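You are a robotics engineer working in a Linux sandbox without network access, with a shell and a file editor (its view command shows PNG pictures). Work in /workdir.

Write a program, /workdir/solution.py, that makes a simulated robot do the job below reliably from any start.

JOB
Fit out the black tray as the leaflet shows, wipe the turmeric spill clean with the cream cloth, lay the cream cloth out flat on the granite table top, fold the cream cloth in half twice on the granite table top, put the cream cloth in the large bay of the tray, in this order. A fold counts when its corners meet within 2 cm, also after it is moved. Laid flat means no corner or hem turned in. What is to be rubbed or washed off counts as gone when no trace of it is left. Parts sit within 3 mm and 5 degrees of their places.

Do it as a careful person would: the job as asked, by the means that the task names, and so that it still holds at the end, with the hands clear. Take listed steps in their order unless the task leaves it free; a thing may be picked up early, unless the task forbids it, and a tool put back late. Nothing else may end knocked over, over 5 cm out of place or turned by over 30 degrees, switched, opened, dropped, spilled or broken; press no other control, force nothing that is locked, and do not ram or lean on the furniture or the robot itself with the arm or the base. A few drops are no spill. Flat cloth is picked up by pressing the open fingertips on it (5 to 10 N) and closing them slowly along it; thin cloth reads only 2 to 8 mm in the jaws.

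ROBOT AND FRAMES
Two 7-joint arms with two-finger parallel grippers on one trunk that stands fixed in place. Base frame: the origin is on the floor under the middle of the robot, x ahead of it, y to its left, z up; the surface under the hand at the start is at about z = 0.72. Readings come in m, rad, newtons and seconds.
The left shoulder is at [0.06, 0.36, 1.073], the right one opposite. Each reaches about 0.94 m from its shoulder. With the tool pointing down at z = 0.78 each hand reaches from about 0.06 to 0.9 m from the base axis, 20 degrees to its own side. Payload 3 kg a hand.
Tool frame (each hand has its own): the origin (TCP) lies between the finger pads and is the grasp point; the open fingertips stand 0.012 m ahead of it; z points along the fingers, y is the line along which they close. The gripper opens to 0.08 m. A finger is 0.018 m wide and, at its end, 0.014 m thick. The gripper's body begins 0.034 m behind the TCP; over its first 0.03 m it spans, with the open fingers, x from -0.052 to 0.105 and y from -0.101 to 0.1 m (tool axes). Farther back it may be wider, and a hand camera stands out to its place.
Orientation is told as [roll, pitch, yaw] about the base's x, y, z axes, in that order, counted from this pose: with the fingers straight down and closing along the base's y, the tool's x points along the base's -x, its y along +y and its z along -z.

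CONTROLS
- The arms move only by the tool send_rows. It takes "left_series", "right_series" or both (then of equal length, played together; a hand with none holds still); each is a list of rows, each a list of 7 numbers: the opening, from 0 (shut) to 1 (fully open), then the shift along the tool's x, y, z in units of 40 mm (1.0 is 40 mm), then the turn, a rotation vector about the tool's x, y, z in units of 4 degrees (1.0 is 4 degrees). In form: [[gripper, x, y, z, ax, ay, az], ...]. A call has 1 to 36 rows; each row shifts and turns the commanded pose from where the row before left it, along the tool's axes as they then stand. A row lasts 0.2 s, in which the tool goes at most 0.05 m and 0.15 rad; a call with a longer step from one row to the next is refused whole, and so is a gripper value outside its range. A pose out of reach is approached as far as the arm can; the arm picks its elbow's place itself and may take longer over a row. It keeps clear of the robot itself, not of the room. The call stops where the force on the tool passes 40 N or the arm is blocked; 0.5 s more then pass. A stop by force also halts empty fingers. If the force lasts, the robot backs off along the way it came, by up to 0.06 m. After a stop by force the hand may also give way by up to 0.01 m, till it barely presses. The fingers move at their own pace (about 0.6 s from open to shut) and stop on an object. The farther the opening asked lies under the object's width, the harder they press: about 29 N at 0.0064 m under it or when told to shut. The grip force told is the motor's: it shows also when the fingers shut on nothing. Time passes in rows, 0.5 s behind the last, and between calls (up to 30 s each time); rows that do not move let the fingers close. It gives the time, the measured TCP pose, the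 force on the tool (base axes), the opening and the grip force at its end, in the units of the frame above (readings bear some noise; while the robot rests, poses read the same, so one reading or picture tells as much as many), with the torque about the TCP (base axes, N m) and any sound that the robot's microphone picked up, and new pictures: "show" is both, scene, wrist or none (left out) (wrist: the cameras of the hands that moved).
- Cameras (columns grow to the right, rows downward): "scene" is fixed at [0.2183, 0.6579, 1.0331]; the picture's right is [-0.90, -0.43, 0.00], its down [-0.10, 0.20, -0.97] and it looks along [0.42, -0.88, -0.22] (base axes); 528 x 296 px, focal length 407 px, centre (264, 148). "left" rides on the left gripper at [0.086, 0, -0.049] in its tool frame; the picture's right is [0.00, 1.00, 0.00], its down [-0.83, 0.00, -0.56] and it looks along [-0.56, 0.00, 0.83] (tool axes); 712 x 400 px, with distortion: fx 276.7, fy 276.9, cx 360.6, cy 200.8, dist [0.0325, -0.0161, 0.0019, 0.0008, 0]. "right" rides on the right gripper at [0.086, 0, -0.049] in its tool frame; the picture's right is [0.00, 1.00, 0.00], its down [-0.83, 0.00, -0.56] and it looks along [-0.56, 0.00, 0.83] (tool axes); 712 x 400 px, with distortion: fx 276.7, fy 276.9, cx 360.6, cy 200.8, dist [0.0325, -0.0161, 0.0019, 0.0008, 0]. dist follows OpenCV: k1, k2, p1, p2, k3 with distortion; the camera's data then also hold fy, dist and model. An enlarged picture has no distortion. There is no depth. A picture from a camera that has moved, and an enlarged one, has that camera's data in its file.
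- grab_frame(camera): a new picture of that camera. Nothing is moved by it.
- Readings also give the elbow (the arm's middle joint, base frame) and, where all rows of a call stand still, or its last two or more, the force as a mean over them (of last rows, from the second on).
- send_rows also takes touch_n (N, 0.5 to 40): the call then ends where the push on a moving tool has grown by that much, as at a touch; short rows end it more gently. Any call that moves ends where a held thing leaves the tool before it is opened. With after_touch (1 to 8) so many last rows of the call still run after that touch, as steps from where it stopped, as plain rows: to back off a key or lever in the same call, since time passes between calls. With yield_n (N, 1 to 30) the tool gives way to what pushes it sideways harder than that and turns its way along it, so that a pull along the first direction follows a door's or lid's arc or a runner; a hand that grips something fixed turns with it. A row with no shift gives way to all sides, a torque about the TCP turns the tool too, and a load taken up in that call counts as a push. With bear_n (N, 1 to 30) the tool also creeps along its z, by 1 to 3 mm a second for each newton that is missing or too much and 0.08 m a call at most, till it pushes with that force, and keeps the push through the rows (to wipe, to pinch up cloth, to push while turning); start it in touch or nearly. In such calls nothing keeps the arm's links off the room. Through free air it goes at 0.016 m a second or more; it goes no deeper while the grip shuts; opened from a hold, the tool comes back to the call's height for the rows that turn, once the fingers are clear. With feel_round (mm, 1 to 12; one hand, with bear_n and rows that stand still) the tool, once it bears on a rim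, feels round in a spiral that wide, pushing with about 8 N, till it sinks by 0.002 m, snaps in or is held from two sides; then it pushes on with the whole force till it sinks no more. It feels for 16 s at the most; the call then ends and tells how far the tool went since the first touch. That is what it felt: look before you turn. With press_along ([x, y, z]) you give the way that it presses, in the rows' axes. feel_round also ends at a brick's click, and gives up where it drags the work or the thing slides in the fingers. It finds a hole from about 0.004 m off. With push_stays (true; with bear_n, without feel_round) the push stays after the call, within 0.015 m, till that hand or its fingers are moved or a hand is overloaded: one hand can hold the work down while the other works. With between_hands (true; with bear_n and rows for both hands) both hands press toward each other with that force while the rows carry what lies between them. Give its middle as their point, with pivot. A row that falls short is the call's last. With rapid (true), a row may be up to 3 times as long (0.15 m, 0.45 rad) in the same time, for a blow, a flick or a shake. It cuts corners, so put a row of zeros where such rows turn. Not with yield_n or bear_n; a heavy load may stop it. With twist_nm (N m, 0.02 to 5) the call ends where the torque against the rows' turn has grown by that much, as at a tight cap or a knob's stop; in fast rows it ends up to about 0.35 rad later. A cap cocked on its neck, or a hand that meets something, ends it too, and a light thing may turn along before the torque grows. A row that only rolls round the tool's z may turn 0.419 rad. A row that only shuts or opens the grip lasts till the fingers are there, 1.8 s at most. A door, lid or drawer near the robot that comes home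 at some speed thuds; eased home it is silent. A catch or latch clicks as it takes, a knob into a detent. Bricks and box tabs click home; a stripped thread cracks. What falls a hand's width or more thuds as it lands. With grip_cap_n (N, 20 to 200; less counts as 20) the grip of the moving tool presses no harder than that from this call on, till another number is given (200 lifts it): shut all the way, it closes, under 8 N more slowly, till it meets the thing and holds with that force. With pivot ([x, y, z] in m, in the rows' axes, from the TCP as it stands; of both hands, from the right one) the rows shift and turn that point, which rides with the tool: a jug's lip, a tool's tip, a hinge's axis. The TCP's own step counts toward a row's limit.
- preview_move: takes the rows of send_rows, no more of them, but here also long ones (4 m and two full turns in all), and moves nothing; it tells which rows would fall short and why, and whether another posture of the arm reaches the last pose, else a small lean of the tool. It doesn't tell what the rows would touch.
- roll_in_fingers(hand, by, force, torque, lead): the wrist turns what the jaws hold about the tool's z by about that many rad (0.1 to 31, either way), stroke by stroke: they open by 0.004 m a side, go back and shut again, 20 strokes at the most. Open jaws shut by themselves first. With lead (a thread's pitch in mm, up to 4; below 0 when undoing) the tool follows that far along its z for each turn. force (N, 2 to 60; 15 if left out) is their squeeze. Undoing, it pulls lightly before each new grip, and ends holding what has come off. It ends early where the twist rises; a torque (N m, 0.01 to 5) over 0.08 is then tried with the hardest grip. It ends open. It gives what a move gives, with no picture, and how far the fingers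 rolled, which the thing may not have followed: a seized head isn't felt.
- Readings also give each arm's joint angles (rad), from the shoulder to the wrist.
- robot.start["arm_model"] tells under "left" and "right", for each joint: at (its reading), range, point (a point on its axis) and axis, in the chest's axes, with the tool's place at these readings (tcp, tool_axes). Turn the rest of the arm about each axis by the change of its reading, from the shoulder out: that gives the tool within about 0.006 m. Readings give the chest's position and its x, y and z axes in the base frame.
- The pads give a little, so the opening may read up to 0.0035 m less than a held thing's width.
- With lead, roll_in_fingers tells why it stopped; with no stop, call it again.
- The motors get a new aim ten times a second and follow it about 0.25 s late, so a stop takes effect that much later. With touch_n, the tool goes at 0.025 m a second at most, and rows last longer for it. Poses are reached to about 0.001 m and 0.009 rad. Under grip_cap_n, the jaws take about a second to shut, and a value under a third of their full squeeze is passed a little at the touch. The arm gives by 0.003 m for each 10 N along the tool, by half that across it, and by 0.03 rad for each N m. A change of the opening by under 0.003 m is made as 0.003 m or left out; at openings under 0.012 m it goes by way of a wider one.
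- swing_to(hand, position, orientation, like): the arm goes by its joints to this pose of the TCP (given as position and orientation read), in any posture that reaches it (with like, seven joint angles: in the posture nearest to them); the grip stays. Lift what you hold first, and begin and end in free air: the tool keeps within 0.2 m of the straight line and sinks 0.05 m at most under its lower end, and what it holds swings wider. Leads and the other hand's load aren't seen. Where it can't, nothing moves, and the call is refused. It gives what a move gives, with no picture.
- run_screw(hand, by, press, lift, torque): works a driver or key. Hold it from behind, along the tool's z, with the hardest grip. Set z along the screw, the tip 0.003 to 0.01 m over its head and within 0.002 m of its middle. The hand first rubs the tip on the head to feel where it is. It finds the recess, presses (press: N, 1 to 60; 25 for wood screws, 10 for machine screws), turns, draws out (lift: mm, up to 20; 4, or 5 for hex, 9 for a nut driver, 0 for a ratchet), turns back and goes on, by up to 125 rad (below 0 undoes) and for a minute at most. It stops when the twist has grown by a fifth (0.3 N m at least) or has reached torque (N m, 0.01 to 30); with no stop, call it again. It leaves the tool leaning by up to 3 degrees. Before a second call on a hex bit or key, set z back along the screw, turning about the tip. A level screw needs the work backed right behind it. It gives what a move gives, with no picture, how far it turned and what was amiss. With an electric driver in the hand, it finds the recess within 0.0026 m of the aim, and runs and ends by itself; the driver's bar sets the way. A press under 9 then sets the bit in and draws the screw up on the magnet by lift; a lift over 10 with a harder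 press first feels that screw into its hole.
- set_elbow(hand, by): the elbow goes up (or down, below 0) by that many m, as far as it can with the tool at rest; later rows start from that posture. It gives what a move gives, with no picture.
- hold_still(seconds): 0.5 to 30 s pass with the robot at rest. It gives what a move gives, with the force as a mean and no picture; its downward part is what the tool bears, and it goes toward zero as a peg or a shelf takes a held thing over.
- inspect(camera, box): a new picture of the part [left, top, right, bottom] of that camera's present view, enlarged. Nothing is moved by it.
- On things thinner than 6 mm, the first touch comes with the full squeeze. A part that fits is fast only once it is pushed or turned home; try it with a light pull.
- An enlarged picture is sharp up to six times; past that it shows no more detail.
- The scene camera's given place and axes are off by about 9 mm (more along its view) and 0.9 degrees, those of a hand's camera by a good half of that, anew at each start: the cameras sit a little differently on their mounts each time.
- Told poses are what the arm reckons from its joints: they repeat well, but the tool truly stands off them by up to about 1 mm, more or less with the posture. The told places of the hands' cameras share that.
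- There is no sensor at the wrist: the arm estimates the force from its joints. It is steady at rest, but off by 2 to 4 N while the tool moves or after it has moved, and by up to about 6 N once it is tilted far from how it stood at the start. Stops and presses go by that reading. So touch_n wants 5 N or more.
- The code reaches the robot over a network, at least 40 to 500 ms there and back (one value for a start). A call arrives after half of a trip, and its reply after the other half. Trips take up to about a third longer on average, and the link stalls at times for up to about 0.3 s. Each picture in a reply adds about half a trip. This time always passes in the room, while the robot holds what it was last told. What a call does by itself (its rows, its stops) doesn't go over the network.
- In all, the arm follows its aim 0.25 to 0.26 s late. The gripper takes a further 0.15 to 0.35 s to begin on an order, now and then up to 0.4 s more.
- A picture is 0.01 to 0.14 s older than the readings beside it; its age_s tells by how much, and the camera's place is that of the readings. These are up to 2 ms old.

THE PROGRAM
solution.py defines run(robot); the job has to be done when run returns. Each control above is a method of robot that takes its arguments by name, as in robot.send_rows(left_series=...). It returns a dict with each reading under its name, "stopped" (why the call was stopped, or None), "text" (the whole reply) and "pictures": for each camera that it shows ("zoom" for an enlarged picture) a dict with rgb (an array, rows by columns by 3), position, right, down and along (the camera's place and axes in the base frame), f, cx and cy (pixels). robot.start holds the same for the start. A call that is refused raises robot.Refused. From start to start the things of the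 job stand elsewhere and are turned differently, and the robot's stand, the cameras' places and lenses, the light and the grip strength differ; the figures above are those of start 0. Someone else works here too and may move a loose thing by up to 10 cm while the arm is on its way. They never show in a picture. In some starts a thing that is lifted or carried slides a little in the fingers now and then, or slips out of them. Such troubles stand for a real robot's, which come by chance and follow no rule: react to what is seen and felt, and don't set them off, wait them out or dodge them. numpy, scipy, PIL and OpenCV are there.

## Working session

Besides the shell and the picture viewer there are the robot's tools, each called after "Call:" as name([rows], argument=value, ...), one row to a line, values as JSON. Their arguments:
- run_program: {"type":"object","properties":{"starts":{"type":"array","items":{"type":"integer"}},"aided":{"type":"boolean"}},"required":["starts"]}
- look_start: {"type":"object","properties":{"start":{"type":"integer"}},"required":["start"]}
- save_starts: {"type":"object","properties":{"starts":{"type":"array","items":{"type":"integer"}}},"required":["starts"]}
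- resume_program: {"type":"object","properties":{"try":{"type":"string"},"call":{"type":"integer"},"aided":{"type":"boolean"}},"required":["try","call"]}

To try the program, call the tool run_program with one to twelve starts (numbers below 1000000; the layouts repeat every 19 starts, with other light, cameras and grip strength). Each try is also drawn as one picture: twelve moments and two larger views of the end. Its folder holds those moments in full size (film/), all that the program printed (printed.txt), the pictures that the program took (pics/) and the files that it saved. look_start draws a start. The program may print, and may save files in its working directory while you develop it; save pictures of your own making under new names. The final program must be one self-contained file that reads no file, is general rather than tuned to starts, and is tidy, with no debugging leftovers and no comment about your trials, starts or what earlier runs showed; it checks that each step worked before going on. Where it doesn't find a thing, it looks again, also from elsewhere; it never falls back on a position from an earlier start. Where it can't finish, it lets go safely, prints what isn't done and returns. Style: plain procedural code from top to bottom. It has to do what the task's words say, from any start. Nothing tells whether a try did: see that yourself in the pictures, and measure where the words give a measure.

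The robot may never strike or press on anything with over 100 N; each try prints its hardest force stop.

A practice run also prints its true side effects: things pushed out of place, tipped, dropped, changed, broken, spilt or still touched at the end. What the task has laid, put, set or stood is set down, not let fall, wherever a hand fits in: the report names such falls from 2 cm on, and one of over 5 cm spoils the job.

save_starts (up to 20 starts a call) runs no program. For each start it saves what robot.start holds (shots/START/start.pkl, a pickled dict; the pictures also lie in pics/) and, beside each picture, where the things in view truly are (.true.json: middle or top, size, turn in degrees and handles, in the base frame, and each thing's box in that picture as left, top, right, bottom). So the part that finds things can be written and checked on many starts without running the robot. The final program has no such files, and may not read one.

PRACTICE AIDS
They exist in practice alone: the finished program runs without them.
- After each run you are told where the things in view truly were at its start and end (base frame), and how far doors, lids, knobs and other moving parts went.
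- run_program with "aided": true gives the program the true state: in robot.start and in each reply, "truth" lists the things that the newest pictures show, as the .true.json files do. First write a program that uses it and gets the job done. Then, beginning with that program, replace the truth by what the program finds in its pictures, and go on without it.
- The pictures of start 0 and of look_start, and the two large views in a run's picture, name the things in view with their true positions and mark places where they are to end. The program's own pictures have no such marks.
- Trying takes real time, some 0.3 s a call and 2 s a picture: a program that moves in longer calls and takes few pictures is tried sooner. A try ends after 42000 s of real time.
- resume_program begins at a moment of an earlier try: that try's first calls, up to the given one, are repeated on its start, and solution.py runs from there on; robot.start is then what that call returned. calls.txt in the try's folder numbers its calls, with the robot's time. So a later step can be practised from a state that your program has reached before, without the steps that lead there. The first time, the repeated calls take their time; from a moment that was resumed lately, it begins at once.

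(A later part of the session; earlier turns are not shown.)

Call:
run_program(starts=[1,2,3,5,6,8,9,10,13,14,15,16], aided=true)

```text
start 1: the program ran to its end; ended at 474 s after 220 calls; force stops 0; side effects: none; picture: runs/068_start1/film.png
truly, at the start (base frame, m): yellow rack middle [0.654, -0.241, 0.734], turned 118.0 degrees; white soap tub middle [0.707, 0.032, 0.742], turned -92.0 degrees; green scourer middle [0.743, -0.107, 0.73], turned -44.0 degrees; cream cloth middle [0.601, 0.231, 0.725], its own corners [[0.607, 0.264, 0.725], [0.416, 0.141, 0.724], [0.528, 0.255, 0.722], [0.79, 0.32, 0.721]], 57% lying open; turmeric spill middle [0.59, -0.1, 0.72], turned -90.0 degrees; granite table top top [0.65, -0.1, 0.72], turned -90.0 degrees; large bay of the tray top [0.602, -0.435, 0.724], turned -90.0 degrees; black tray middle [0.645, -0.435, 0.733], turned -90.0 degrees
truly, at the end (base frame, m): yellow rack middle [0.761, -0.4, 0.738], turned 90.0 degrees; white soap tub middle [0.76, -0.5, 0.746], turned -80.0 degrees; green scourer middle [0.761, -0.399, 0.762], turned -90.0 degrees; cream cloth middle [0.62, -0.443, 0.736], its own corners [[0.675, -0.365, 0.726], [0.673, -0.375, 0.725], [0.698, -0.342, 0.725], [0.662, -0.348, 0.725]], 27% lying open; granite table top top [0.65, -0.1, 0.72], turned -90.0 degrees; large bay of the tray top [0.602, -0.436, 0.724], turned -90.0 degrees; black tray middle [0.645, -0.436, 0.733], turned -90.0 degrees

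start 2: the program crashed; ended at 724 s after 316 calls; force stops 0; side effects: wd cloth is still touched; picture: runs/068_start2/film.png
truly, at the start (base frame, m): yellow rack middle [0.761, 0.063, 0.734], turned 108.0 degrees; white soap tub middle [0.686, 0.175, 0.742], turned -104.0 degrees; green scourer middle [0.632, -0.002, 0.73], turned -79.0 degrees; cream cloth middle [0.642, 0.349, 0.725], its own corners [[0.645, 0.381, 0.724], [0.47, 0.236, 0.724], [0.566, 0.363, 0.722], [0.818, 0.461, 0.721]], 57% lying open; turmeric spill middle [0.59, 0.05, 0.72], turned -90.0 degrees; granite table top top [0.65, 0.05, 0.72], turned -90.0 degrees; large bay of the tray top [0.602, -0.285, 0.724], turned -90.0 degrees; black tray middle [0.645, -0.285, 0.733], turned -90.0 degrees
truly, at the end (base frame, m): yellow rack middle [0.762, -0.249, 0.738], turned 90.0 degrees; white soap tub middle [0.761, -0.35, 0.746], turned -43.0 degrees; green scourer middle [0.762, -0.247, 0.762], turned -91.0 degrees; cream cloth middle [0.591, 0.075, 0.727], its own corners [[0.69, 0.209, 0.721], [0.695, 0.126, 0.739], [0.505, -0.06, 0.722], [0.618, 0.114, 0.722]], 44% lying open; granite table top top [0.65, 0.05, 0.72], turned -90.0 degrees; large bay of the tray top [0.603, -0.285, 0.724], turned -90.0 degrees; leaflet middle [0.955, 0.001, 0.853], turned -92.0 degrees; black tray middle [0.645, -0.285, 0.733], turned -90.0 degrees
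Traceback (most recent call last):
  File "solution.py", line 1752, in run
    try: _run(spy)
         ~~~~^^^^^
  File "solution.py", line 1720, in run
    cloth_job()
    ~~~~~~~~~^^
  File "solution.py", line 1698, in cloth_job
    cloth = lay_flat()
  File "solution.py", line 1478, in lay_flat
    cloth = scan_cloth()
  File "solution.py", line 1069, in scan_cloth
    news = cloth_cells(look_down_on(places.pop(0) if spot is None else spot))
                       ~~~~~~~~~~~~^^^^^^^^^^^^^^^^^^^^^^^^^^^^^^^^^^^^^^^^^
  File "solution.py", line 1059, in look_down_on
    travel({hand: (position, axes)})
    ~~~~~~^^^^^^^^^^^^^^^^^^^^^^^^^^
  File "solution.py", line 680, in travel
    follow(low, speed=0.12)
    ~~~~~~^^^^^^^^^^^^^^^^^
  File "solution.py", line 171, in follow
    return play({hand: track[1:] + track[-1:] * settle for hand, track in tracks.items()},
  File "solution.py", line 130, in play
    reading = state["reading"] = state["robot"].send_rows(**series, **options)
                                 ~~~~~~~~~~~~~~~~~~~~~~~~^^^^^^^^^^^^^^^^^^^^^
  File "solution.py", line 1746, in g
    if state['reading'].get('time',0)-s.start.get('time',0)>CAP: raise SystemError('time cap')
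                                                                 ^^^^^^^^^^^^^^^^^^^^^^^^^^^^^
SystemError: time cap

start 3: the program crashed; ended at 209 s after 113 calls; force stops 0; side effects: wd cloth is still touched; picture: runs/068_start3/film.png
truly, at the start (base frame, m): yellow rack middle [0.659, -0.189, 0.734], turned -89.0 degrees; white soap tub middle [0.586, -0.081, 0.742], turned 144.0 degrees; green scourer middle [0.732, -0.041, 0.73], turned -5.0 degrees; cream cloth middle [0.632, 0.263, 0.725], its own corners [[0.646, 0.295, 0.725], [0.431, 0.216, 0.724], [0.567, 0.303, 0.722], [0.837, 0.307, 0.721]], 57% lying open; turmeric spill middle [0.64, -0.05, 0.72], turned -90.0 degrees; granite table top top [0.7, -0.05, 0.72], turned -90.0 degrees; large bay of the tray top [0.652, -0.385, 0.724], turned -90.0 degrees; black tray middle [0.695, -0.385, 0.733], turned -90.0 degrees
truly, at the end (base frame, m): yellow rack middle [0.811, -0.348, 0.738], turned -91.0 degrees; white soap tub middle [0.81, -0.449, 0.746], turned 159.0 degrees; green scourer middle [0.81, -0.348, 0.762], turned 90.0 degrees; cream cloth middle [0.6, 0.148, 0.725], its own corners [[0.565, 0.146, 0.722], [0.72, -0.018, 0.724], [0.595, 0.073, 0.722], [0.481, 0.32, 0.721]], 57% lying open; turmeric spill middle [0.64, -0.05, 0.72], turned -90.0 degrees; granite table top top [0.7, -0.05, 0.72], turned -90.0 degrees; large bay of the tray top [0.652, -0.383, 0.724], turned -91.0 degrees; black tray middle [0.695, -0.383, 0.733], turned -91.0 degrees; leaflet middle [0.995, -0.023, 0.853], turned -86.0 degrees
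Traceback (most recent call last):
  File "solution.py", line 1752, in run
    try: _run(spy)
         ~~~~^^^^^
  File "solution.py", line 1720, in run
    cloth_job()
    ~~~~~~~~~^^
  File "solution.py", line 1692, in cloth_job
    wipe_spill()
    ~~~~~~~~~~^^
  File "solution.py", line 1425, in wipe_spill
    scrub(stain.min(0) - 0.015, stain.max(0) + 0.015)
    ~~~~~^^^^^^^^^^^^^^^^^^^^^^^^^^^^^^^^^^^^^^^^^^^^
  File "solution.py", line 1412, in scrub
    raise RuntimeError("the cloth could not be rubbed over the spill")
RuntimeError: the cloth could not be rubbed over the spill

start 5: the program ran to its end; ended at 627 s after 276 calls; force stops 0; side effects: none; picture: runs/068_start5/film.png
truly, at the start (base frame, m): yellow rack middle [0.586, -0.119, 0.734], turned 1.0 degrees; white soap tub middle [0.559, 0.0, 0.742], turned -94.0 degrees; green scourer middle [0.778, -0.011, 0.73], turned -40.0 degrees; cream cloth middle [0.642, 0.249, 0.725], its own corners [[0.645, 0.281, 0.724], [0.47, 0.136, 0.724], [0.566, 0.263, 0.722], [0.818, 0.361, 0.721]], 57% lying open; turmeric spill middle [0.59, -0.05, 0.72], turned -90.0 degrees; granite table top top [0.65, -0.05, 0.72], turned -90.0 degrees; large bay of the tray top [0.602, -0.385, 0.724], turned -90.0 degrees; black tray middle [0.645, -0.385, 0.733], turned -90.0 degrees
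truly, at the end (base frame, m): yellow rack middle [0.764, -0.352, 0.738], turned 88.0 degrees; white soap tub middle [0.76, -0.454, 0.746], turned -84.0 degrees; green scourer middle [0.764, -0.351, 0.762], turned 88.0 degrees; cream cloth middle [0.607, -0.389, 0.728], its own corners [[0.673, -0.297, 0.725], [0.663, -0.296, 0.727], [0.657, -0.295, 0.728], [0.661, -0.298, 0.729]], 27% lying open; granite table top top [0.65, -0.05, 0.72], turned -90.0 degrees; large bay of the tray top [0.604, -0.382, 0.724], turned -92.0 degrees; black tray middle [0.647, -0.384, 0.733], turned -92.0 degrees

start 6: the program crashed; ended at 658 s after 276 calls; force stops 0; side effects: none; picture: runs/068_start6/film.png
truly, at the start (base frame, m): yellow rack middle [0.657, -0.221, 0.734], turned 53.0 degrees; white soap tub middle [0.827, -0.237, 0.742], turned -45.0 degrees; green scourer middle [0.822, -0.022, 0.73], turned 19.0 degrees; cream cloth middle [0.68, 0.24, 0.725], its own corners [[0.683, 0.274, 0.725], [0.503, 0.134, 0.724], [0.606, 0.258, 0.722], [0.862, 0.343, 0.721]], 57% lying open; turmeric spill middle [0.64, -0.1, 0.72], turned -90.0 degrees; granite table top top [0.7, -0.1, 0.72], turned -90.0 degrees; large bay of the tray top [0.652, -0.435, 0.724], turned -90.0 degrees; black tray middle [0.695, -0.435, 0.733], turned -90.0 degrees
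truly, at the end (base frame, m): yellow rack middle [0.81, -0.4, 0.738], turned 89.0 degrees; green scourer middle [0.809, -0.399, 0.762], turned 90.0 degrees; cream cloth middle [0.588, 0.111, 0.724], its own corners [[0.425, -0.037, 0.721], [0.704, -0.054, 0.722], [0.659, 0.294, 0.721], [0.485, 0.253, 0.722]], 77% lying open; granite table top top [0.7, -0.1, 0.72], turned -90.0 degrees; large bay of the tray top [0.651, -0.435, 0.724], turned -90.0 degrees
Traceback (most recent call last):
  File "solution.py", line 1752, in run
    try: _run(spy)
         ~~~~^^^^^
  File "solution.py", line 1720, in run
    cloth_job()
    ~~~~~~~~~^^
  File "solution.py", line 1698, in cloth_job
    cloth = lay_flat()
  File "solution.py", line 1494, in lay_flat
    raise RuntimeError("the cloth would not lie flat")
RuntimeError: the cloth would not lie flat

start 8: the program crashed; ended at 724 s after 303 calls; force stops 0; side effects: wd cloth is still touched; picture: runs/068_start8/film.png
truly, at the start (base frame, m): yellow rack middle [0.683, -0.105, 0.734], turned -8.0 degrees; white soap tub middle [0.539, -0.117, 0.742], turned -111.0 degrees; green scourer middle [0.669, 0.026, 0.73], turned -128.0 degrees; cream cloth middle [0.625, 0.265, 0.725], its own corners [[0.62, 0.299, 0.725], [0.47, 0.128, 0.724], [0.548, 0.269, 0.722], [0.784, 0.399, 0.721]], 57% lying open; turmeric spill middle [0.59, -0.05, 0.72], turned -90.0 degrees; granite table top top [0.65, -0.05, 0.72], turned -90.0 degrees; large bay of the tray top [0.602, -0.385, 0.724], turned -90.0 degrees; black tray middle [0.645, -0.385, 0.733], turned -90.0 degrees
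truly, at the end (base frame, m): yellow rack middle [0.761, -0.348, 0.738], turned 90.0 degrees; white soap tub middle [0.762, -0.45, 0.746], turned -82.0 degrees; green scourer middle [0.762, -0.349, 0.762], turned -91.0 degrees; cream cloth middle [0.571, 0.08, 0.721], its own corners [[0.703, 0.263, 0.721], [0.428, 0.254, 0.721], [0.439, -0.101, 0.723], [0.712, -0.091, 0.721]], 100% lying open; granite table top top [0.65, -0.05, 0.72], turned -90.0 degrees; large bay of the tray top [0.603, -0.385, 0.724], turned -90.0 degrees; leaflet middle [0.932, -0.126, 0.853], turned -92.0 degrees; black tray middle [0.646, -0.385, 0.733], turned -90.0 degrees
Traceback (most recent call last):
  File "solution.py", line 1752, in run
    try: _run(spy)
         ~~~~^^^^^
  File "solution.py", line 1720, in run
    cloth_job()
    ~~~~~~~~~^^
  File "solution.py", line 1698, in cloth_job
    cloth = lay_flat()
  File "solution.py", line 1494, in lay_flat
    raise RuntimeError("the cloth would not lie flat")
RuntimeError: the cloth would not lie flat

start 9: the program crashed; ended at 57 s after 20 calls; force stops 0; side effects: wd rest is still touched; picture: runs/068_start9/film.png
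truly, at the start (base frame, m): yellow rack middle [0.764, -0.051, 0.734], turned -150.0 degrees; white soap tub middle [0.719, 0.069, 0.742], turned -18.0 degrees; green scourer middle [0.646, -0.054, 0.73], turned 107.0 degrees; cream cloth middle [0.594, 0.332, 0.725], its own corners [[0.589, 0.366, 0.725], [0.445, 0.19, 0.724], [0.517, 0.333, 0.722], [0.747, 0.475, 0.721]], 57% lying open; turmeric spill middle [0.59, 0.0, 0.72], turned -90.0 degrees; granite table top top [0.65, 0.0, 0.72], turned -90.0 degrees; large bay of the tray top [0.602, -0.335, 0.724], turned -90.0 degrees; black tray middle [0.645, -0.335, 0.733], turned -90.0 degrees
truly, at the end (base frame, m): yellow rack middle [0.779, -0.004, 0.734], turned -148.0 degrees; white soap tub middle [0.719, 0.069, 0.742], turned -18.0 degrees; green scourer middle [0.646, -0.054, 0.73], turned 107.0 degrees; cream cloth middle [0.594, 0.332, 0.725], its own corners [[0.589, 0.366, 0.725], [0.445, 0.19, 0.724], [0.517, 0.333, 0.722], [0.747, 0.475, 0.721]], 57% lying open; turmeric spill middle [0.59, 0.0, 0.72], turned -90.0 degrees; granite table top top [0.65, 0.0, 0.72], turned -90.0 degrees; large bay of the tray top [0.602, -0.335, 0.724], turned -90.0 degrees; leaflet middle [0.952, 0.002, 0.853], turned -91.0 degrees; black tray middle [0.645, -0.335, 0.733], turned -90.0 degrees
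Traceback (most recent call last):
  File "solution.py", line 1752, in run
    try: _run(spy)
         ~~~~^^^^^
  File "solution.py", line 1718, in run
    fit_out_tray()
    ~~~~~~~~~~~~^^
  File "solution.py", line 1002, in fit_out_tray
    relay_part(name, grasp)
    ~~~~~~~~~~^^^^^^^^^^^^^
  File "solution.py", line 985, in relay_part
    hand, spot = grasp["hand"], free_spot()
                                ~~~~~~~~~^^
  File "solution.py", line 923, in free_spot
    free = state["bare"].copy()
           ~~~~~^^^^^^^^
KeyError: 'bare'

start 10: the program crashed; ended at 699 s after 303 calls; force stops 0; side effects: wd cloth is still touched; picture: runs/068_start10/film.png
truly, at the start (base frame, m): yellow rack middle [0.644, -0.091, 0.734], turned 133.0 degrees; white soap tub middle [0.616, 0.062, 0.742], turned -44.0 degrees; green scourer middle [0.769, 0.146, 0.73], turned 97.0 degrees; cream cloth middle [0.653, 0.419, 0.725], its own corners [[0.667, 0.45, 0.725], [0.451, 0.379, 0.724], [0.588, 0.46, 0.722], [0.858, 0.459, 0.721]], 57% lying open; turmeric spill middle [0.64, 0.05, 0.72], turned -90.0 degrees; granite table top top [0.7, 0.05, 0.72], turned -90.0 degrees; large bay of the tray top [0.653, -0.285, 0.724], turned -90.0 degrees; black tray middle [0.695, -0.285, 0.733], turned -90.0 degrees
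truly, at the end (base frame, m): yellow rack middle [0.812, -0.249, 0.738], turned 90.0 degrees; white soap tub middle [0.812, -0.35, 0.746], turned -27.0 degrees; green scourer middle [0.812, -0.247, 0.762], turned -90.0 degrees; cream cloth middle [0.58, 0.126, 0.721], its own corners [[0.716, -0.047, 0.726], [0.447, -0.059, 0.721], [0.438, 0.294, 0.721], [0.719, 0.302, 0.721]], 98% lying open; granite table top top [0.7, 0.05, 0.72], turned -90.0 degrees; large bay of the tray top [0.654, -0.285, 0.724], turned -90.0 degrees; black tray middle [0.697, -0.285, 0.733], turned -90.0 degrees; leaflet middle [0.997, 0.018, 0.853], turned -86.0 degrees
Traceback (most recent call last):
  File "solution.py", line 1752, in run
    try: _run(spy)
         ~~~~^^^^^
  File "solution.py", line 1720, in run
    cloth_job()
    ~~~~~~~~~^^
  File "solution.py", line 1698, in cloth_job
    cloth = lay_flat()
  File "solution.py", line 1494, in lay_flat
    raise RuntimeError("the cloth would not lie flat")
RuntimeError: the cloth would not lie flat

start 13: the program ran to its end; ended at 497 s after 220 calls; force stops 0; side effects: none; picture: runs/068_start13/film.png
truly, at the start (base frame, m): yellow rack middle [0.587, 0.029, 0.734], turned -69.0 degrees; white soap tub middle [0.837, 0.151, 0.742], turned -99.0 degrees; green scourer middle [0.741, -0.135, 0.73], turned -85.0 degrees; cream cloth middle [0.656, 0.339, 0.725], its own corners [[0.664, 0.372, 0.725], [0.464, 0.264, 0.724], [0.585, 0.369, 0.722], [0.852, 0.411, 0.721]], 57% lying open; turmeric spill middle [0.64, 0.0, 0.72], turned -90.0 degrees; granite table top top [0.7, 0.0, 0.72], turned -90.0 degrees; large bay of the tray top [0.652, -0.335, 0.724], turned -90.0 degrees; black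 tray middle [0.695, -0.335, 0.733], turned -90.0 degrees
truly, at the end (base frame, m): yellow rack middle [0.811, -0.3, 0.738], turned -91.0 degrees; white soap tub middle [0.809, -0.402, 0.746], turned -25.0 degrees; green scourer middle [0.811, -0.299, 0.762], turned -90.0 degrees; cream cloth middle [0.657, -0.35, 0.729], its own corners [[0.712, -0.253, 0.727], [0.711, -0.262, 0.725], [0.718, -0.259, 0.729], [0.715, -0.257, 0.728]], 28% lying open; granite table top top [0.7, 0.0, 0.72], turned -90.0 degrees; large bay of the tray top [0.652, -0.336, 0.724], turned -90.0 degrees; black tray middle [0.694, -0.336, 0.733], turned -90.0 degrees

start 14: the program crashed; ended at 725 s after 292 calls; force stops 0; side effects: wd cloth is still touched; picture: runs/068_start14/film.png
truly, at the start (base frame, m): yellow rack middle [0.742, -0.099, 0.734], turned -135.0 degrees; white soap tub middle [0.631, 0.007, 0.742], turned 142.0 degrees; green scourer middle [0.696, 0.139, 0.73], turned 46.0 degrees; cream cloth middle [0.62, 0.365, 0.725], its own corners [[0.616, 0.398, 0.725], [0.469, 0.225, 0.724], [0.544, 0.367, 0.722], [0.777, 0.502, 0.721]], 56% lying open; turmeric spill middle [0.59, 0.05, 0.72], turned -90.0 degrees; granite table top top [0.65, 0.05, 0.72], turned -90.0 degrees; large bay of the tray top [0.603, -0.285, 0.724], turned -90.0 degrees; black tray middle [0.645, -0.285, 0.733], turned -90.0 degrees; leaflet middle [0.916, 0.123, 0.853], turned -90.0 degrees
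truly, at the end (base frame, m): yellow rack middle [0.763, -0.254, 0.738], turned -92.0 degrees; white soap tub middle [0.759, -0.355, 0.746], turned 159.0 degrees; green scourer middle [0.764, -0.253, 0.762], turned -92.0 degrees; cream cloth middle [0.556, 0.13, 0.722], its own corners [[0.689, 0.316, 0.721], [0.415, 0.297, 0.721], [0.425, -0.05, 0.721], [0.625, 0.053, 0.722]], 94% lying open; granite table top top [0.65, 0.05, 0.72], turned -90.0 degrees; large bay of the tray top [0.604, -0.285, 0.724], turned -92.0 degrees; leaflet middle [0.916, 0.123, 0.853], turned -90.0 degrees; black tray middle [0.646, -0.286, 0.733], turned -92.0 degrees
Traceback (most recent call last):
  File "solution.py", line 1752, in run
    try: _run(spy)
         ~~~~^^^^^
  File "solution.py", line 1720, in run
    cloth_job()
    ~~~~~~~~~^^
  File "solution.py", line 1698, in cloth_job
    cloth = lay_flat()
  File "solution.py", line 1478, in lay_flat
    cloth = scan_cloth()
  File "solution.py", line 1069, in scan_cloth
    news = cloth_cells(look_down_on(places.pop(0) if spot is None else spot))
                       ~~~~~~~~~~~~^^^^^^^^^^^^^^^^^^^^^^^^^^^^^^^^^^^^^^^^^
  File "solution.py", line 1059, in look_down_on
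    travel({hand: (position, axes)})
    ~~~~~~^^^^^^^^^^^^^^^^^^^^^^^^^^
  File "solution.py", line 680, in travel
    follow(low, speed=0.12)
    ~~~~~~^^^^^^^^^^^^^^^^^
  File "solution.py", line 171, in follow
    return play({hand: track[1:] + track[-1:] * settle for hand, track in tracks.items()},
  File "solution.py", line 130, in play
    reading = state["reading"] = state["robot"].send_rows(**series, **options)
                                 ~~~~~~~~~~~~~~~~~~~~~~~~^^^^^^^^^^^^^^^^^^^^^
  File "solution.py", line 1746, in g
    if state['reading'].get('time',0)-s.start.get('time',0)>CAP: raise SystemError('time cap')
                                                                 ^^^^^^^^^^^^^^^^^^^^^^^^^^^^^
SystemError: time cap

start 15: the program ran to its end; ended at 531 s after 239 calls; force stops 0; side effects: none; picture: runs/068_start15/film.png
truly, at the start (base frame, m): yellow rack middle [0.791, -0.035, 0.734], turned 85.0 degrees; white soap tub middle [0.738, 0.125, 0.742], turned -113.0 degrees; green scourer middle [0.633, -0.111, 0.73], turned 153.0 degrees; cream cloth middle [0.634, 0.313, 0.725], its own corners [[0.633, 0.348, 0.725], [0.47, 0.189, 0.724], [0.558, 0.323, 0.722], [0.803, 0.436, 0.721]], 57% lying open; turmeric spill middle [0.59, -0.05, 0.72], turned -90.0 degrees; granite table top top [0.65, -0.05, 0.72], turned -90.0 degrees; large bay of the tray top [0.602, -0.385, 0.724], turned -90.0 degrees; black tray middle [0.645, -0.385, 0.733], turned -90.0 degrees
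truly, at the end (base frame, m): yellow rack middle [0.761, -0.348, 0.738], turned 90.0 degrees; white soap tub middle [0.761, -0.448, 0.746], turned -54.0 degrees; green scourer middle [0.761, -0.348, 0.762], turned 90.0 degrees; cream cloth middle [0.612, -0.39, 0.728], its own corners [[0.674, -0.296, 0.725], [0.674, -0.303, 0.725], [0.674, -0.303, 0.735], [0.671, -0.299, 0.727]], 27% lying open; granite table top top [0.65, -0.05, 0.72], turned -90.0 degrees; large bay of the tray top [0.602, -0.384, 0.724], turned -90.0 degrees; black tray middle [0.645, -0.384, 0.733], turned -90.0 degrees

start 16: the program crashed; ended at 722 s after 281 calls; force stops 0; side effects: wd cloth is still touched; picture: runs/068_start16/film.png
truly, at the start (base frame, m): yellow rack middle [0.682, -0.094, 0.734], turned -116.0 degrees; white soap tub middle [0.694, 0.186, 0.742], turned -79.0 degrees; green scourer middle [0.617, 0.11, 0.73], turned 97.0 degrees; cream cloth middle [0.634, 0.366, 0.725], its own corners [[0.636, 0.4, 0.725], [0.461, 0.253, 0.724], [0.559, 0.381, 0.722], [0.812, 0.476, 0.721]], 56% lying open; turmeric spill middle [0.59, 0.05, 0.72], turned -90.0 degrees; granite table top top [0.65, 0.05, 0.72], turned -90.0 degrees; large bay of the tray top [0.603, -0.285, 0.724], turned -90.0 degrees; black tray middle [0.645, -0.285, 0.733], turned -90.0 degrees
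truly, at the end (base frame, m): yellow rack middle [0.766, -0.251, 0.738], turned -94.0 degrees; white soap tub middle [0.76, -0.352, 0.746], turned 42.0 degrees; green scourer middle [0.765, -0.25, 0.762], turned 87.0 degrees; cream cloth middle [0.424, 0.488, 0.727], its own corners [[0.365, 0.401, 0.727], [0.378, 0.405, 0.738], [0.348, 0.403, 0.723], [0.353, 0.402, 0.724]], 27% lying open; granite table top top [0.65, 0.05, 0.72], turned -90.0 degrees; large bay of the tray top [0.606, -0.277, 0.724], turned -94.0 degrees; black tray middle [0.649, -0.28, 0.733], turned -94.0 degrees
Traceback (most recent call last):
  File "solution.py", line 1752, in run
    try: _run(spy)
         ~~~~^^^^^
  File "solution.py", line 1720, in run
    cloth_job()
    ~~~~~~~~~^^
  File "solution.py", line 1705, in cloth_job
    if not fold_again(state["spot"]):
           ~~~~~~~~~~^^^^^^^^^^^^^^^
  File "solution.py", line 1606, in fold_again
    withdraw("left", 0.025)
    ~~~~~~~~^^^^^^^^^^^^^^^
  File "solution.py", line 1579, in withdraw
    move(hand, position - 0.04 * axes[:, 2], speed=0.08)
    ~~~~^^^^^^^^^^^^^^^^^^^^^^^^^^^^^^^^^^^^^^^^^^^^^^^^
  File "solution.py", line 177, in move
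    return follow({hand: [(np.asarray(position, float), axes)]}, speed, **options)
  File "solution.py", line 171, in follow
    return play({hand: track[1:] + track[-1:] * settle for hand, track in tracks.items()},
  File "solution.py", line 130, in play
    reading = state["reading"] = state["robot"].send_rows(**series, **options)
                                 ~~~~~~~~~~~~~~~~~~~~~~~~^^^^^^^^^^^^^^^^^^^^^
  File "solution.py", line 1746, in g
    if state['reading'].get('time',0)-s.start.get('time',0)>CAP: raise SystemError('time cap')
                                                                 ^^^^^^^^^^^^^^^^^^^^^^^^^^^^^
SystemError: time cap
```

```bash
cd /workdir; ls; ls runs 2>/dev/null | tail -20; wc -l src/*.py; cat dev/l.sh; cat dev/build.sh; cat dev/wrap.py
```

```text
__pycache__
dev
pics
runs
shots
solution.py
src
src_old
start0
view
060_start209
061_start209
062_start209
063_start209
064_start38
065_start209
066_start38
067_start38
068_start1
068_start10
068_start13
068_start14
068_start15
068_start16
068_start2
068_start3
068_start5
068_start6
068_start8
068_start9
  374 src/10_base.py
  284 src/20_find.py
  350 src/30_parts.py
  194 src/40_see.py
  292 src/50_cloth.py
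  187 src/60_fold.py
   39 src/90_run.py
 1720 total
#!/bin/bash
# l.sh RUNGLOB [pattern]: the notes of runs
for d in $(ls -d runs/$1* | sort -t t -k3 -n); do echo "== ${d#*/}"; grep -E "${2:-^[a-zA-Z]|stopped|out of reach}" $d/log.txt | sed "s/send_//; s/np.float64//g; s/; the commanded.*//; s/\(\.[0-9][0-9][0-9][0-9]\)[0-9]*/\1/g" | grep -vE "^(grasp|tray|mount|hold)" | cut -c1-${3:-170}; done
#!/bin/bash
# build.sh [extra files]: development build
cd /workdir; cat src/*.py "$@" dev/wrap.py > solution.py; python3 -m py_compile solution.py; date


# ---- development wrapper ----
import pickle as _pk, time as _tm, traceback as _tb
_LOGF=[]; CAP=720
def log(*a):
    if not _LOGF: _LOGF.append(open('log.txt','w'))
    with np.printoptions(precision=4,suppress=True,linewidth=200):
        print(*a,file=_LOGF[0],flush=True)
class _Spy:
    def __init__(s,robot):
        s._r=robot; s.start=robot.start; s.Refused=robot.Refused; s._f=open('calls.pkl','wb'); s.n=0; s.T={}; s.t0=_tm.time()
        s._keep('start',{},robot.start)
    def _keep(s,name,kw,r):
        d={k:v for k,v in r.items() if k!='pictures'}
        d['pictures']={c:{k:v for k,v in p.items() if k!='rgb'} for c,p in (r.get('pictures') or {}).items()}
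        _pk.dump((name,kw,d),s._f); s._f.flush()
        for x in r.get('truth') or []: s.T[x['name']]=x
        if 'time' in r and name!='start':
            hs=[h for h in ('left','right') if h+'_series' in kw or kw.get('hand')==h]
            log('  #%d'%s.n,r['time'],name[:5],{k:v for k,v in kw.items() if 'series' not in k and k not in('position','orientation','like')} or '',*['%s %s %s F%s w%s'%(h[0].upper(),r[h+'_position'],r[h+'_orientation'],r[h+'_contact_force'],r[h+'_grip_width']) for h in hs],r['stopped'] or '',*[l for l in r['text'].split('\n') if not l.startswith(('time','left_','right_','chest','stopped')) and 'joints allow' not in l])
        elif name!='start': log('  #%d'%s.n,name,kw.get('camera',''),*[(x['own_corners'],x['lies_open']) for x in r.get('truth') or [] if 'cloth' in x['name']],*['SPILL' for x in r.get('truth') or [] if 'spill' in x['name']])
    def __getattr__(s,name):
        f=getattr(s._r,name)
        def g(**kw):
            if state['reading'].get('time',0)-s.start.get('time',0)>CAP: raise SystemError('time cap')
            r=f(**kw); s.n+=1; s._keep(name,kw,r); return r
        return g
_run=run
def run(robot):
    spy=_Spy(robot)
    try: _run(spy)
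    except Exception:
        log(_tb.format_exc()); raise
    finally: log('wall',_tm.time()-spy.t0)

def dump_state(tag=''):
    t=state['robot'].T.get('cream cloth')
    log('STAGE',tag,state['robot'].n,state['reading'].get('time'))
    if t: log('TRUTH',tag,t['own_corners'],t['lies_open'],t['top_z'])
    _pk.dump({k:v for k,v in state.items() if k not in ('robot','reading')},open('state_%s.pkl'%tag,'wb'))
def peek(tag):
    if state['robot'].T:
        state['robot'].grab_frame(camera='left'); t=state['robot'].T['cream cloth']; log('TRUTH',tag,t['own_corners'],t['lies_open'],t['top_z'])
```

```bash
cd /workdir; cat src/10_base.py src/90_run.py
```

```text
"""Fit out the tray, wipe up the spill, then spread, fold and stow the cloth."""

import re

import cv2
import numpy as np
from scipy import ndimage
from scipy.optimize import least_squares
from scipy.spatial.transform import Rotation

HANDS = ("left", "right")
SIDE = {"left": 1.0, "right": -1.0}
OTHER = {"left": "right", "right": "left"}
TABLE = 0.72                # height of the table top
TIP = 0.012                 # fingertips ahead of the TCP
JAW = 0.08                  # full opening
TRAVEL = TABLE + 0.16       # TCP height that clears everything but the leaflet
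HOVER = TABLE + 0.075       # TCP height that clears the cloth
UP = np.array([0.0, 0.0, 1.0])

state = {}                  # the robot, its last reading and what has been seen so far


# ---------------------------------------------------------------- geometry

def unit(vector):
    vector = np.asarray(vector, float)
    return vector / max(np.linalg.norm(vector), 1e-9)


def heading(vector):
    return float(np.arctan2(vector[1], vector[0]))


def direction(angle):
    return np.array([np.cos(angle), np.sin(angle)])


def left_of(vector):
    return np.array([-vector[1], vector[0]])


def wrap(angle, period=2 * np.pi):
    return (angle + period / 2) % period - period / 2


def at(xy, z):
    return np.array([xy[0], xy[1], z], float)


def spin(yaw):
    return Rotation.from_euler("z", yaw).as_matrix()


def tool(yaw=0.0, lean=0.0):
    """Tool axes: fingers down, leant so that the camera rises, then turned by yaw."""
    return spin(yaw) @ Rotation.from_euler("y", lean).as_matrix() @ np.diag([-1.0, 1.0, -1.0])


def tipped(axes, way, angle):
    """Tool axes with the wrist tipped over toward a direction on the table."""
    return Rotation.from_rotvec(angle * at(left_of(way), 0)).as_matrix() @ axes


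def tips_at(point, axes):
    """The pose that brings the middle of the fingertips to a point."""
    return point - TIP * axes[:, 2], axes


def tool_yaw(axes):
    return heading(axes[:, 1]) - np.pi / 2


def shoulder(hand):
    return np.array([0.06, 0.36 * SIDE[hand], 1.073])


def wrist_twist(hand, position, yaw):
    """How far the last joint stands from the middle of its range."""
    return wrap(yaw - heading(at(position, 0) - shoulder(hand)) + SIDE[hand] * np.pi / 4)


def reachable(hand, position, axes):
    to_flange = position - 0.207 * axes[:, 2] - shoulder(hand)
    along = to_flange @ axes[:, 2]
    across = np.linalg.norm(to_flange - along * axes[:, 2])
    stretch = np.hypot(along, across - 0.088)
    return 0.2 < stretch < 0.705 and abs(wrist_twist(hand, position, tool_yaw(axes))) < 2.55


def easy_yaw(hand, position, yaw):
    """Of a yaw and its opposite, the one that is easier on the wrist."""
    return min((yaw, yaw + np.pi), key=lambda y: abs(wrist_twist(hand, position, y)))


# ---------------------------------------------------------------- motion

def pose(hand):
    reading = state["reading"]
    turn = Rotation.from_euler("xyz", reading[hand + "_orientation"]).as_matrix()
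    return np.array(reading[hand + "_position"], float), turn @ tool()


def opening(hand):
    return state["reading"][hand + "_grip_width"]


def holds_cloth(hand):
    return 0.001 < opening(hand) < 0.016


def make_rows(hand, track):
    position, axes = pose(hand)
    rows = []
    for point in track:
        if len(point) > 2:
            state["grip"][hand] = point[2]
        shift = axes.T @ (point[0] - position) / 0.04
        turn = np.degrees(Rotation.from_matrix(axes.T @ point[1]).as_rotvec()) / 4
        grip = float(np.clip(state["grip"][hand] / JAW, 0, 1))
        rows.append([grip] + shift.tolist() + turn.tolist())
        position, axes = point[:2]
    return rows


def play(tracks, **options):
    """Take each hand through its list of (position, axes[, opening]), one pose a row."""
    while all(tracks.values()):
        series = {hand + "_series": make_rows(hand, track[:36]) for hand, track in tracks.items()}
        reading = state["reading"] = state["robot"].send_rows(**series, **options)
        done = 36
        if slip := re.search(r"row (\d+).*held thing left", reading["stopped"] or ""):
            # A pleat that only settles in the jaws stops the call too; then the rest is played.
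            state["reading"] = state["robot"].hold_still(seconds=0.5)
            if not all(holds_cloth(hand) for hand in tracks if state["grip"][hand] == 0):
                return False
            done = min(reversed(range(int(slip[1]))), key=lambda row: sum(
                np.linalg.norm(track[row][0] - pose(hand)[0]) for hand, track in tracks.items()))
        elif reading["stopped"] or "out of reach" in reading["text"]:
            return False
        tracks = {hand: track[done:] for hand, track in tracks.items()}
    return True


def between(hand, start, goal, shares):
    """Poses on the straight way between two poses; the wrist turns within its range."""
    yaws = [tool_yaw(axes) for _, axes in (start, goal)]
    bearings = [heading(position - shoulder(hand)) for position, _ in (start, goal)]
    turn = (wrist_twist(hand, goal[0], yaws[1]) + bearings[1]
            - wrist_twist(hand, start[0], yaws[0]) - bearings[0])
    tilt = Rotation.from_matrix((spin(turn) @ start[1]).T @ goal[1]).as_rotvec()
    poses = [(start[0] + share * (goal[0] - start[0]),
              spin(share * turn) @ start[1] @ Rotation.from_rotvec(share * tilt).as_matrix())
             for share in shares]
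    return poses, abs(turn) + np.linalg.norm(tilt)


def follow(paths, speed=0.2, settle=0, **options):
    """Take the hands together through equally many waypoints (position, axes)."""
    tracks = {hand: [pose(hand)] for hand in paths}
    for goals in zip(*paths.values()):
        count = 1
        for hand, goal in zip(paths, goals):
            start = tracks[hand][-1]
            count = max(count, np.linalg.norm(goal[0] - start[0]) / (0.2 * speed),
                        between(hand, start, goal, [])[1] / 0.14)
        count = int(np.ceil(count))
        for hand, goal in zip(paths, goals):
            shares = np.arange(1, count + 1) / count
            tracks[hand] += between(hand, tracks[hand][-1], goal, shares)[0]
    return play({hand: track[1:] + track[-1:] * settle for hand, track in tracks.items()},
                **options)


def move(hand, position, axes=None, speed=0.2, **options):
    axes = pose(hand)[1] if axes is None else axes
    return follow({hand: [(np.asarray(position, float), axes)]}, speed, **options)


def rise(hand, height, speed=0.2):
    position = pose(hand)[0]
    if position[2] < height - 0.005:
        move(hand, at(position, height), speed=speed)


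def set_jaws(hands, width, rows=3, **options):
    """Change the opening evenly over some rows, with the hands at rest."""
    tracks = {}
    for hand in hands:
        widths = np.linspace(opening(hand), width, rows + 1)[1:].tolist() + [width] * 2
        tracks[hand] = [(*pose(hand), w) for w in widths]
    return play(tracks, **options)


# ---------------------------------------------------------------- cameras

def make_view(picture, mount, grey):
    """A picture with its corrected camera; colours are scaled so that the granite reads 1."""
    axes = np.array([picture["right"], picture["down"], picture["along"]], float).T
    matrix = np.array([[picture["f"], 0, picture["cx"]],
                       [0, picture.get("fy", picture["f"]), picture["cy"]], [0, 0, 1.0]])
    return {"rgb": (picture["rgb"] / grey).astype(np.float32),
            "position": np.array(picture["position"], float) + axes @ mount[:3],
            "axes": axes @ Rotation.from_rotvec(mount[3:6]).as_matrix(),
            "matrix": matrix, "dist": np.array(picture.get("dist", np.zeros(5)), float)}


def hand_view(hand, picture):
    view = make_view(picture, state["mount"][hand], state["grey"][hand])
    position, axes = pose(OTHER[hand])
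    body = position + box_corners((-0.055, -0.105, -0.2), (0.11, 0.105, -0.03)) @ axes.T
    view["clear"] = ~(finger_shade(view, "left") | finger_shade(view, "right")
                      | silhouette(view, body))
    return view


def look(hand):
    return hand_view(hand, state["robot"].grab_frame(camera=hand)["pictures"][hand])


def project(view, points):
    local = (np.asarray(points) - view["position"]) @ view["axes"]
    depth = np.maximum(local[..., 2], 1e-3)
    x, y = local[..., 0] / depth, local[..., 1] / depth
    square = np.minimum(x * x + y * y, 3.0)
    k1, k2, p1, p2 = view["dist"][:4]
    radial = 1 + k1 * square + k2 * square ** 2
    u, v = np.clip(x, -2, 2), np.clip(y, -2, 2)
    x = x * radial + 2 * p1 * u * v + p2 * (square + 2 * u * u)
    y = y * radial + p1 * (square + 2 * v * v) + 2 * p2 * u * v
    matrix = view["matrix"]
    return np.stack([x * matrix[0, 0] + matrix[0, 2], y * matrix[1, 1] + matrix[1, 2]], -1)


def cast(view, pixels, z):
    """Where the rays through some pixels meet the level z."""
    pixels = np.asarray(pixels, float).reshape(-1, 1, 2)
    flat = cv2.undistortPoints(pixels, view["matrix"], view["dist"]).reshape(-1, 2)
    rays = np.c_[flat, np.ones(len(flat))] @ view["axes"].T
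    reach = (z - view["position"][2]) / np.minimum(rays[:, 2], -1e-3)
    return view["position"] + rays * reach[:, None]


def make_grid(centre, half, step):
    """A map of part of the table: rows run along x, columns along y."""
    half = np.ones(2) * half
    return {"origin": np.asarray(centre[:2], float) - half, "step": step,
            "shape": tuple(np.round(2 * half / step).astype(int) + 1)}


def to_world(grid, cells):
    return grid["origin"] + np.asarray(cells, float) * grid["step"]


def to_cells(grid, points):
    return (np.asarray(points, float)[..., :2] - grid["origin"]) / grid["step"]


def grid_points(grid):
    return to_world(grid, np.moveaxis(np.indices(grid["shape"]), 0, -1))


def sample(view, points):
    """The colours at an array of world points, and which of these points are in sight."""
    pixels = project(view, points).astype(np.float32)
    clear = view.get("clear", np.ones(view["rgb"].shape[:2], bool)).astype(np.float32)
    seen = cv2.remap(clear, pixels, None, cv2.INTER_LINEAR) > 0.99
    return cv2.remap(view["rgb"], pixels, None, cv2.INTER_LINEAR), seen


def top_view(view, grid, z=TABLE):
    return sample(view, np.dstack([grid_points(grid), np.full(grid["shape"], z)]))


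def box_corners(low, high):
    return np.array([[x, y, z] for x in (low[0], high[0]) for y in (low[1], high[1])
                     for z in (low[2], high[2])])


def silhouette(view, corners):
    """The pixels covered by the convex body with these corners."""
    mask = np.zeros(view["rgb"].shape[:2], np.uint8)
    edges = np.linspace(corners[:, None], corners[None], 12).reshape(-1, 3)
    ahead = edges[(edges - view["position"]) @ view["axes"][:, 2] > 0.02]
    if len(ahead):
        pixels = np.clip(project(view, ahead), -20000, 20000).astype(np.int32)
        cv2.fillConvexPoly(mask, cv2.convexHull(pixels), 1)
    return mask > 0


def finger_shade(view, hand):
    """The pixels that a hand's own fingers cover."""
    position, axes = pose(hand)
    inner = opening(hand) / 2
    finger = np.vstack([box_corners((-0.011, inner - 0.001, -0.012), (0.011, inner + 0.017, 0.013)),
                        box_corners((-0.012, inner, -0.032), (0.012, inner + 0.028, -0.022))])
    return np.logical_or(*[silhouette(view, position + (finger * [1, side, 1]) @ axes.T)
                           for side in (1, -1)])


def blobs(mask, least=1):
    """The connected patches of a mask with at least so many pixels, largest first."""
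    labels, _ = ndimage.label(mask, np.ones((3, 3)))
    sizes = np.bincount(labels.ravel())[1:]
    return [labels == i + 1 for i in np.argsort(-sizes)[:12] if sizes[i] >= least]


def morph(mask, operation, radius):
    disc = cv2.getStructuringElement(cv2.MORPH_ELLIPSE, (2 * radius + 1, 2 * radius + 1))
    return cv2.morphologyEx(mask.astype(np.uint8), operation, disc) > 0


def blur(image, sigma):
    return cv2.GaussianBlur(image.astype(np.float32), (0, 0), sigma)


def match_speckle(views, grid):
    """Pixel pairs that show the same speck of granite in two views."""
    maps = []
    for view in views:
        rgb, seen = top_view(view, grid)
        grey = rgb.mean(2) / np.median(rgb[seen])
        maps.append((blur(grey, 1) - blur(grey, 5), seen))
    half, slack = 18, 24
    reach = half + slack
    pairs = []
    for row in range(reach, grid["shape"][0] - reach, 24):
        for column in range(reach, grid["shape"][1] - reach, 24):
            patch = np.s_[row - half:row + half + 1, column - half:column + half + 1]
            around = np.s_[row - reach:row + reach + 1, column - reach:column + reach + 1]
            if not all(seen[patch].all() for _, seen in maps) or maps[0][0][patch].std() > 0.09:
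                continue
            score = cv2.matchTemplate(maps[1][0][around], maps[0][0][patch], cv2.TM_CCOEFF_NORMED)
            i, j = np.unravel_index(score.argmax(), score.shape)
            if score[i, j] < 0.5 or min(i, j) == 0 or max(i, j) == 2 * slack:
                continue
            fine = [0.5 * (a - c) / (a - 2 * b + c - 1e-9)
                    for a, b, c in (score[i - 1:i + 2, j], score[i, j - 1:j + 2])]
            cells = [(row, column), (row + i - slack + fine[0], column + j - slack + fine[1])]
            pairs.append([project(view, at(to_world(grid, cell), TABLE))
                          for view, cell in zip(views, cells)])
    return np.array(pairs).reshape(-1, 2, 2)


def fit_mount(pictures, centre):
    """The shift and turn of a camera on its mount, and the granite's colour in it."""
    grid = make_grid(centre, 0.3, 0.001)
    views = [make_view(picture, np.zeros(6), 1.0) for picture in pictures]
    matches = {(a, b): match_speckle((views[a], views[b]), grid)
               for b in range(len(views)) for a in range(b)}
    matches = {key: pairs for key, pairs in matches.items() if len(pairs)}
    if sum(len(pairs) for pairs in matches.values()) < 40:
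        raise RuntimeError("the hand cameras show too little of the table to be calibrated")
    # Unknown are the mount, the table's height and the arm's own small error in each view.
    spread = np.array([0.005] * 3 + [0.007] * 3 + [0.001]
                      + ([0.0005] * 3 + [0.0015] * 3) * len(pictures))

    def misfit(guess):
        trial = [make_view({**picture, "rgb": np.zeros(3)}, guess[:6] + error, 1.0)
                 for picture, error in zip(pictures, guess[7:].reshape(-1, 6))]
        z = TABLE + guess[6]
        gaps = [(cast(trial[a], pairs[:, 0], z) - cast(trial[b], pairs[:, 1], z))[:, :2].ravel()
                for (a, b), pairs in matches.items()]
        return np.r_[weights * np.concatenate(gaps) / 0.0007, guess / spread], np.concatenate(gaps)

    guess, weights = np.zeros(len(spread)), 0.05
    for tolerance in (0.004, 0.002, 0.001, 0.0005, 0.0005):
        guess = least_squares(lambda g: misfit(g)[0], guess, x_scale=spread, max_nfev=4).x
        weights = 1 / (1 + (misfit(guess)[1] / tolerance) ** 2)
    guess[:3] -= guess[6] * views[0]["axes"][2]
    rgb, seen = top_view(views[0], make_grid((0.55, 0.0), (0.15, 0.45), 0.003))
    colours = rgb[seen]
    level = colours.sum(1) / np.median(colours.sum(1))
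    return guess[:6], np.median(colours[abs(level - 1) < 0.25], axis=0)


def begin(robot):
    state.clear()
    state.update(robot=robot, reading=robot.start, grip={hand: JAW for hand in HANDS},
                 mount={}, grey={}, tray=None, parts={}, seated=set())


def cloth_job(first=0):
    if first <= 0:
        wipe_spill()
        dump_state("wiped")
    if first <= 1:
        state["spot"] = clamp_spot(find_table_edge())
    for _ in range(4):
        if first <= 2:
            cloth = lay_flat()
            dump_state("flat")
            if not fold_once(cloth):
                continue
            dump_state("fold1")
        if first <= 3:
            first = 0
            if not fold_again(state["spot"]):
                continue
            dump_state("fold2")
        first = 0
        log("RESULT stow", stow(state["spot"]))
        break
    dump_state("stowed")
    travel({})


def run(robot):
    begin(robot)
    calibrate()
    fit_out_tray()
    dump_state("fitted")
    cloth_job()
```

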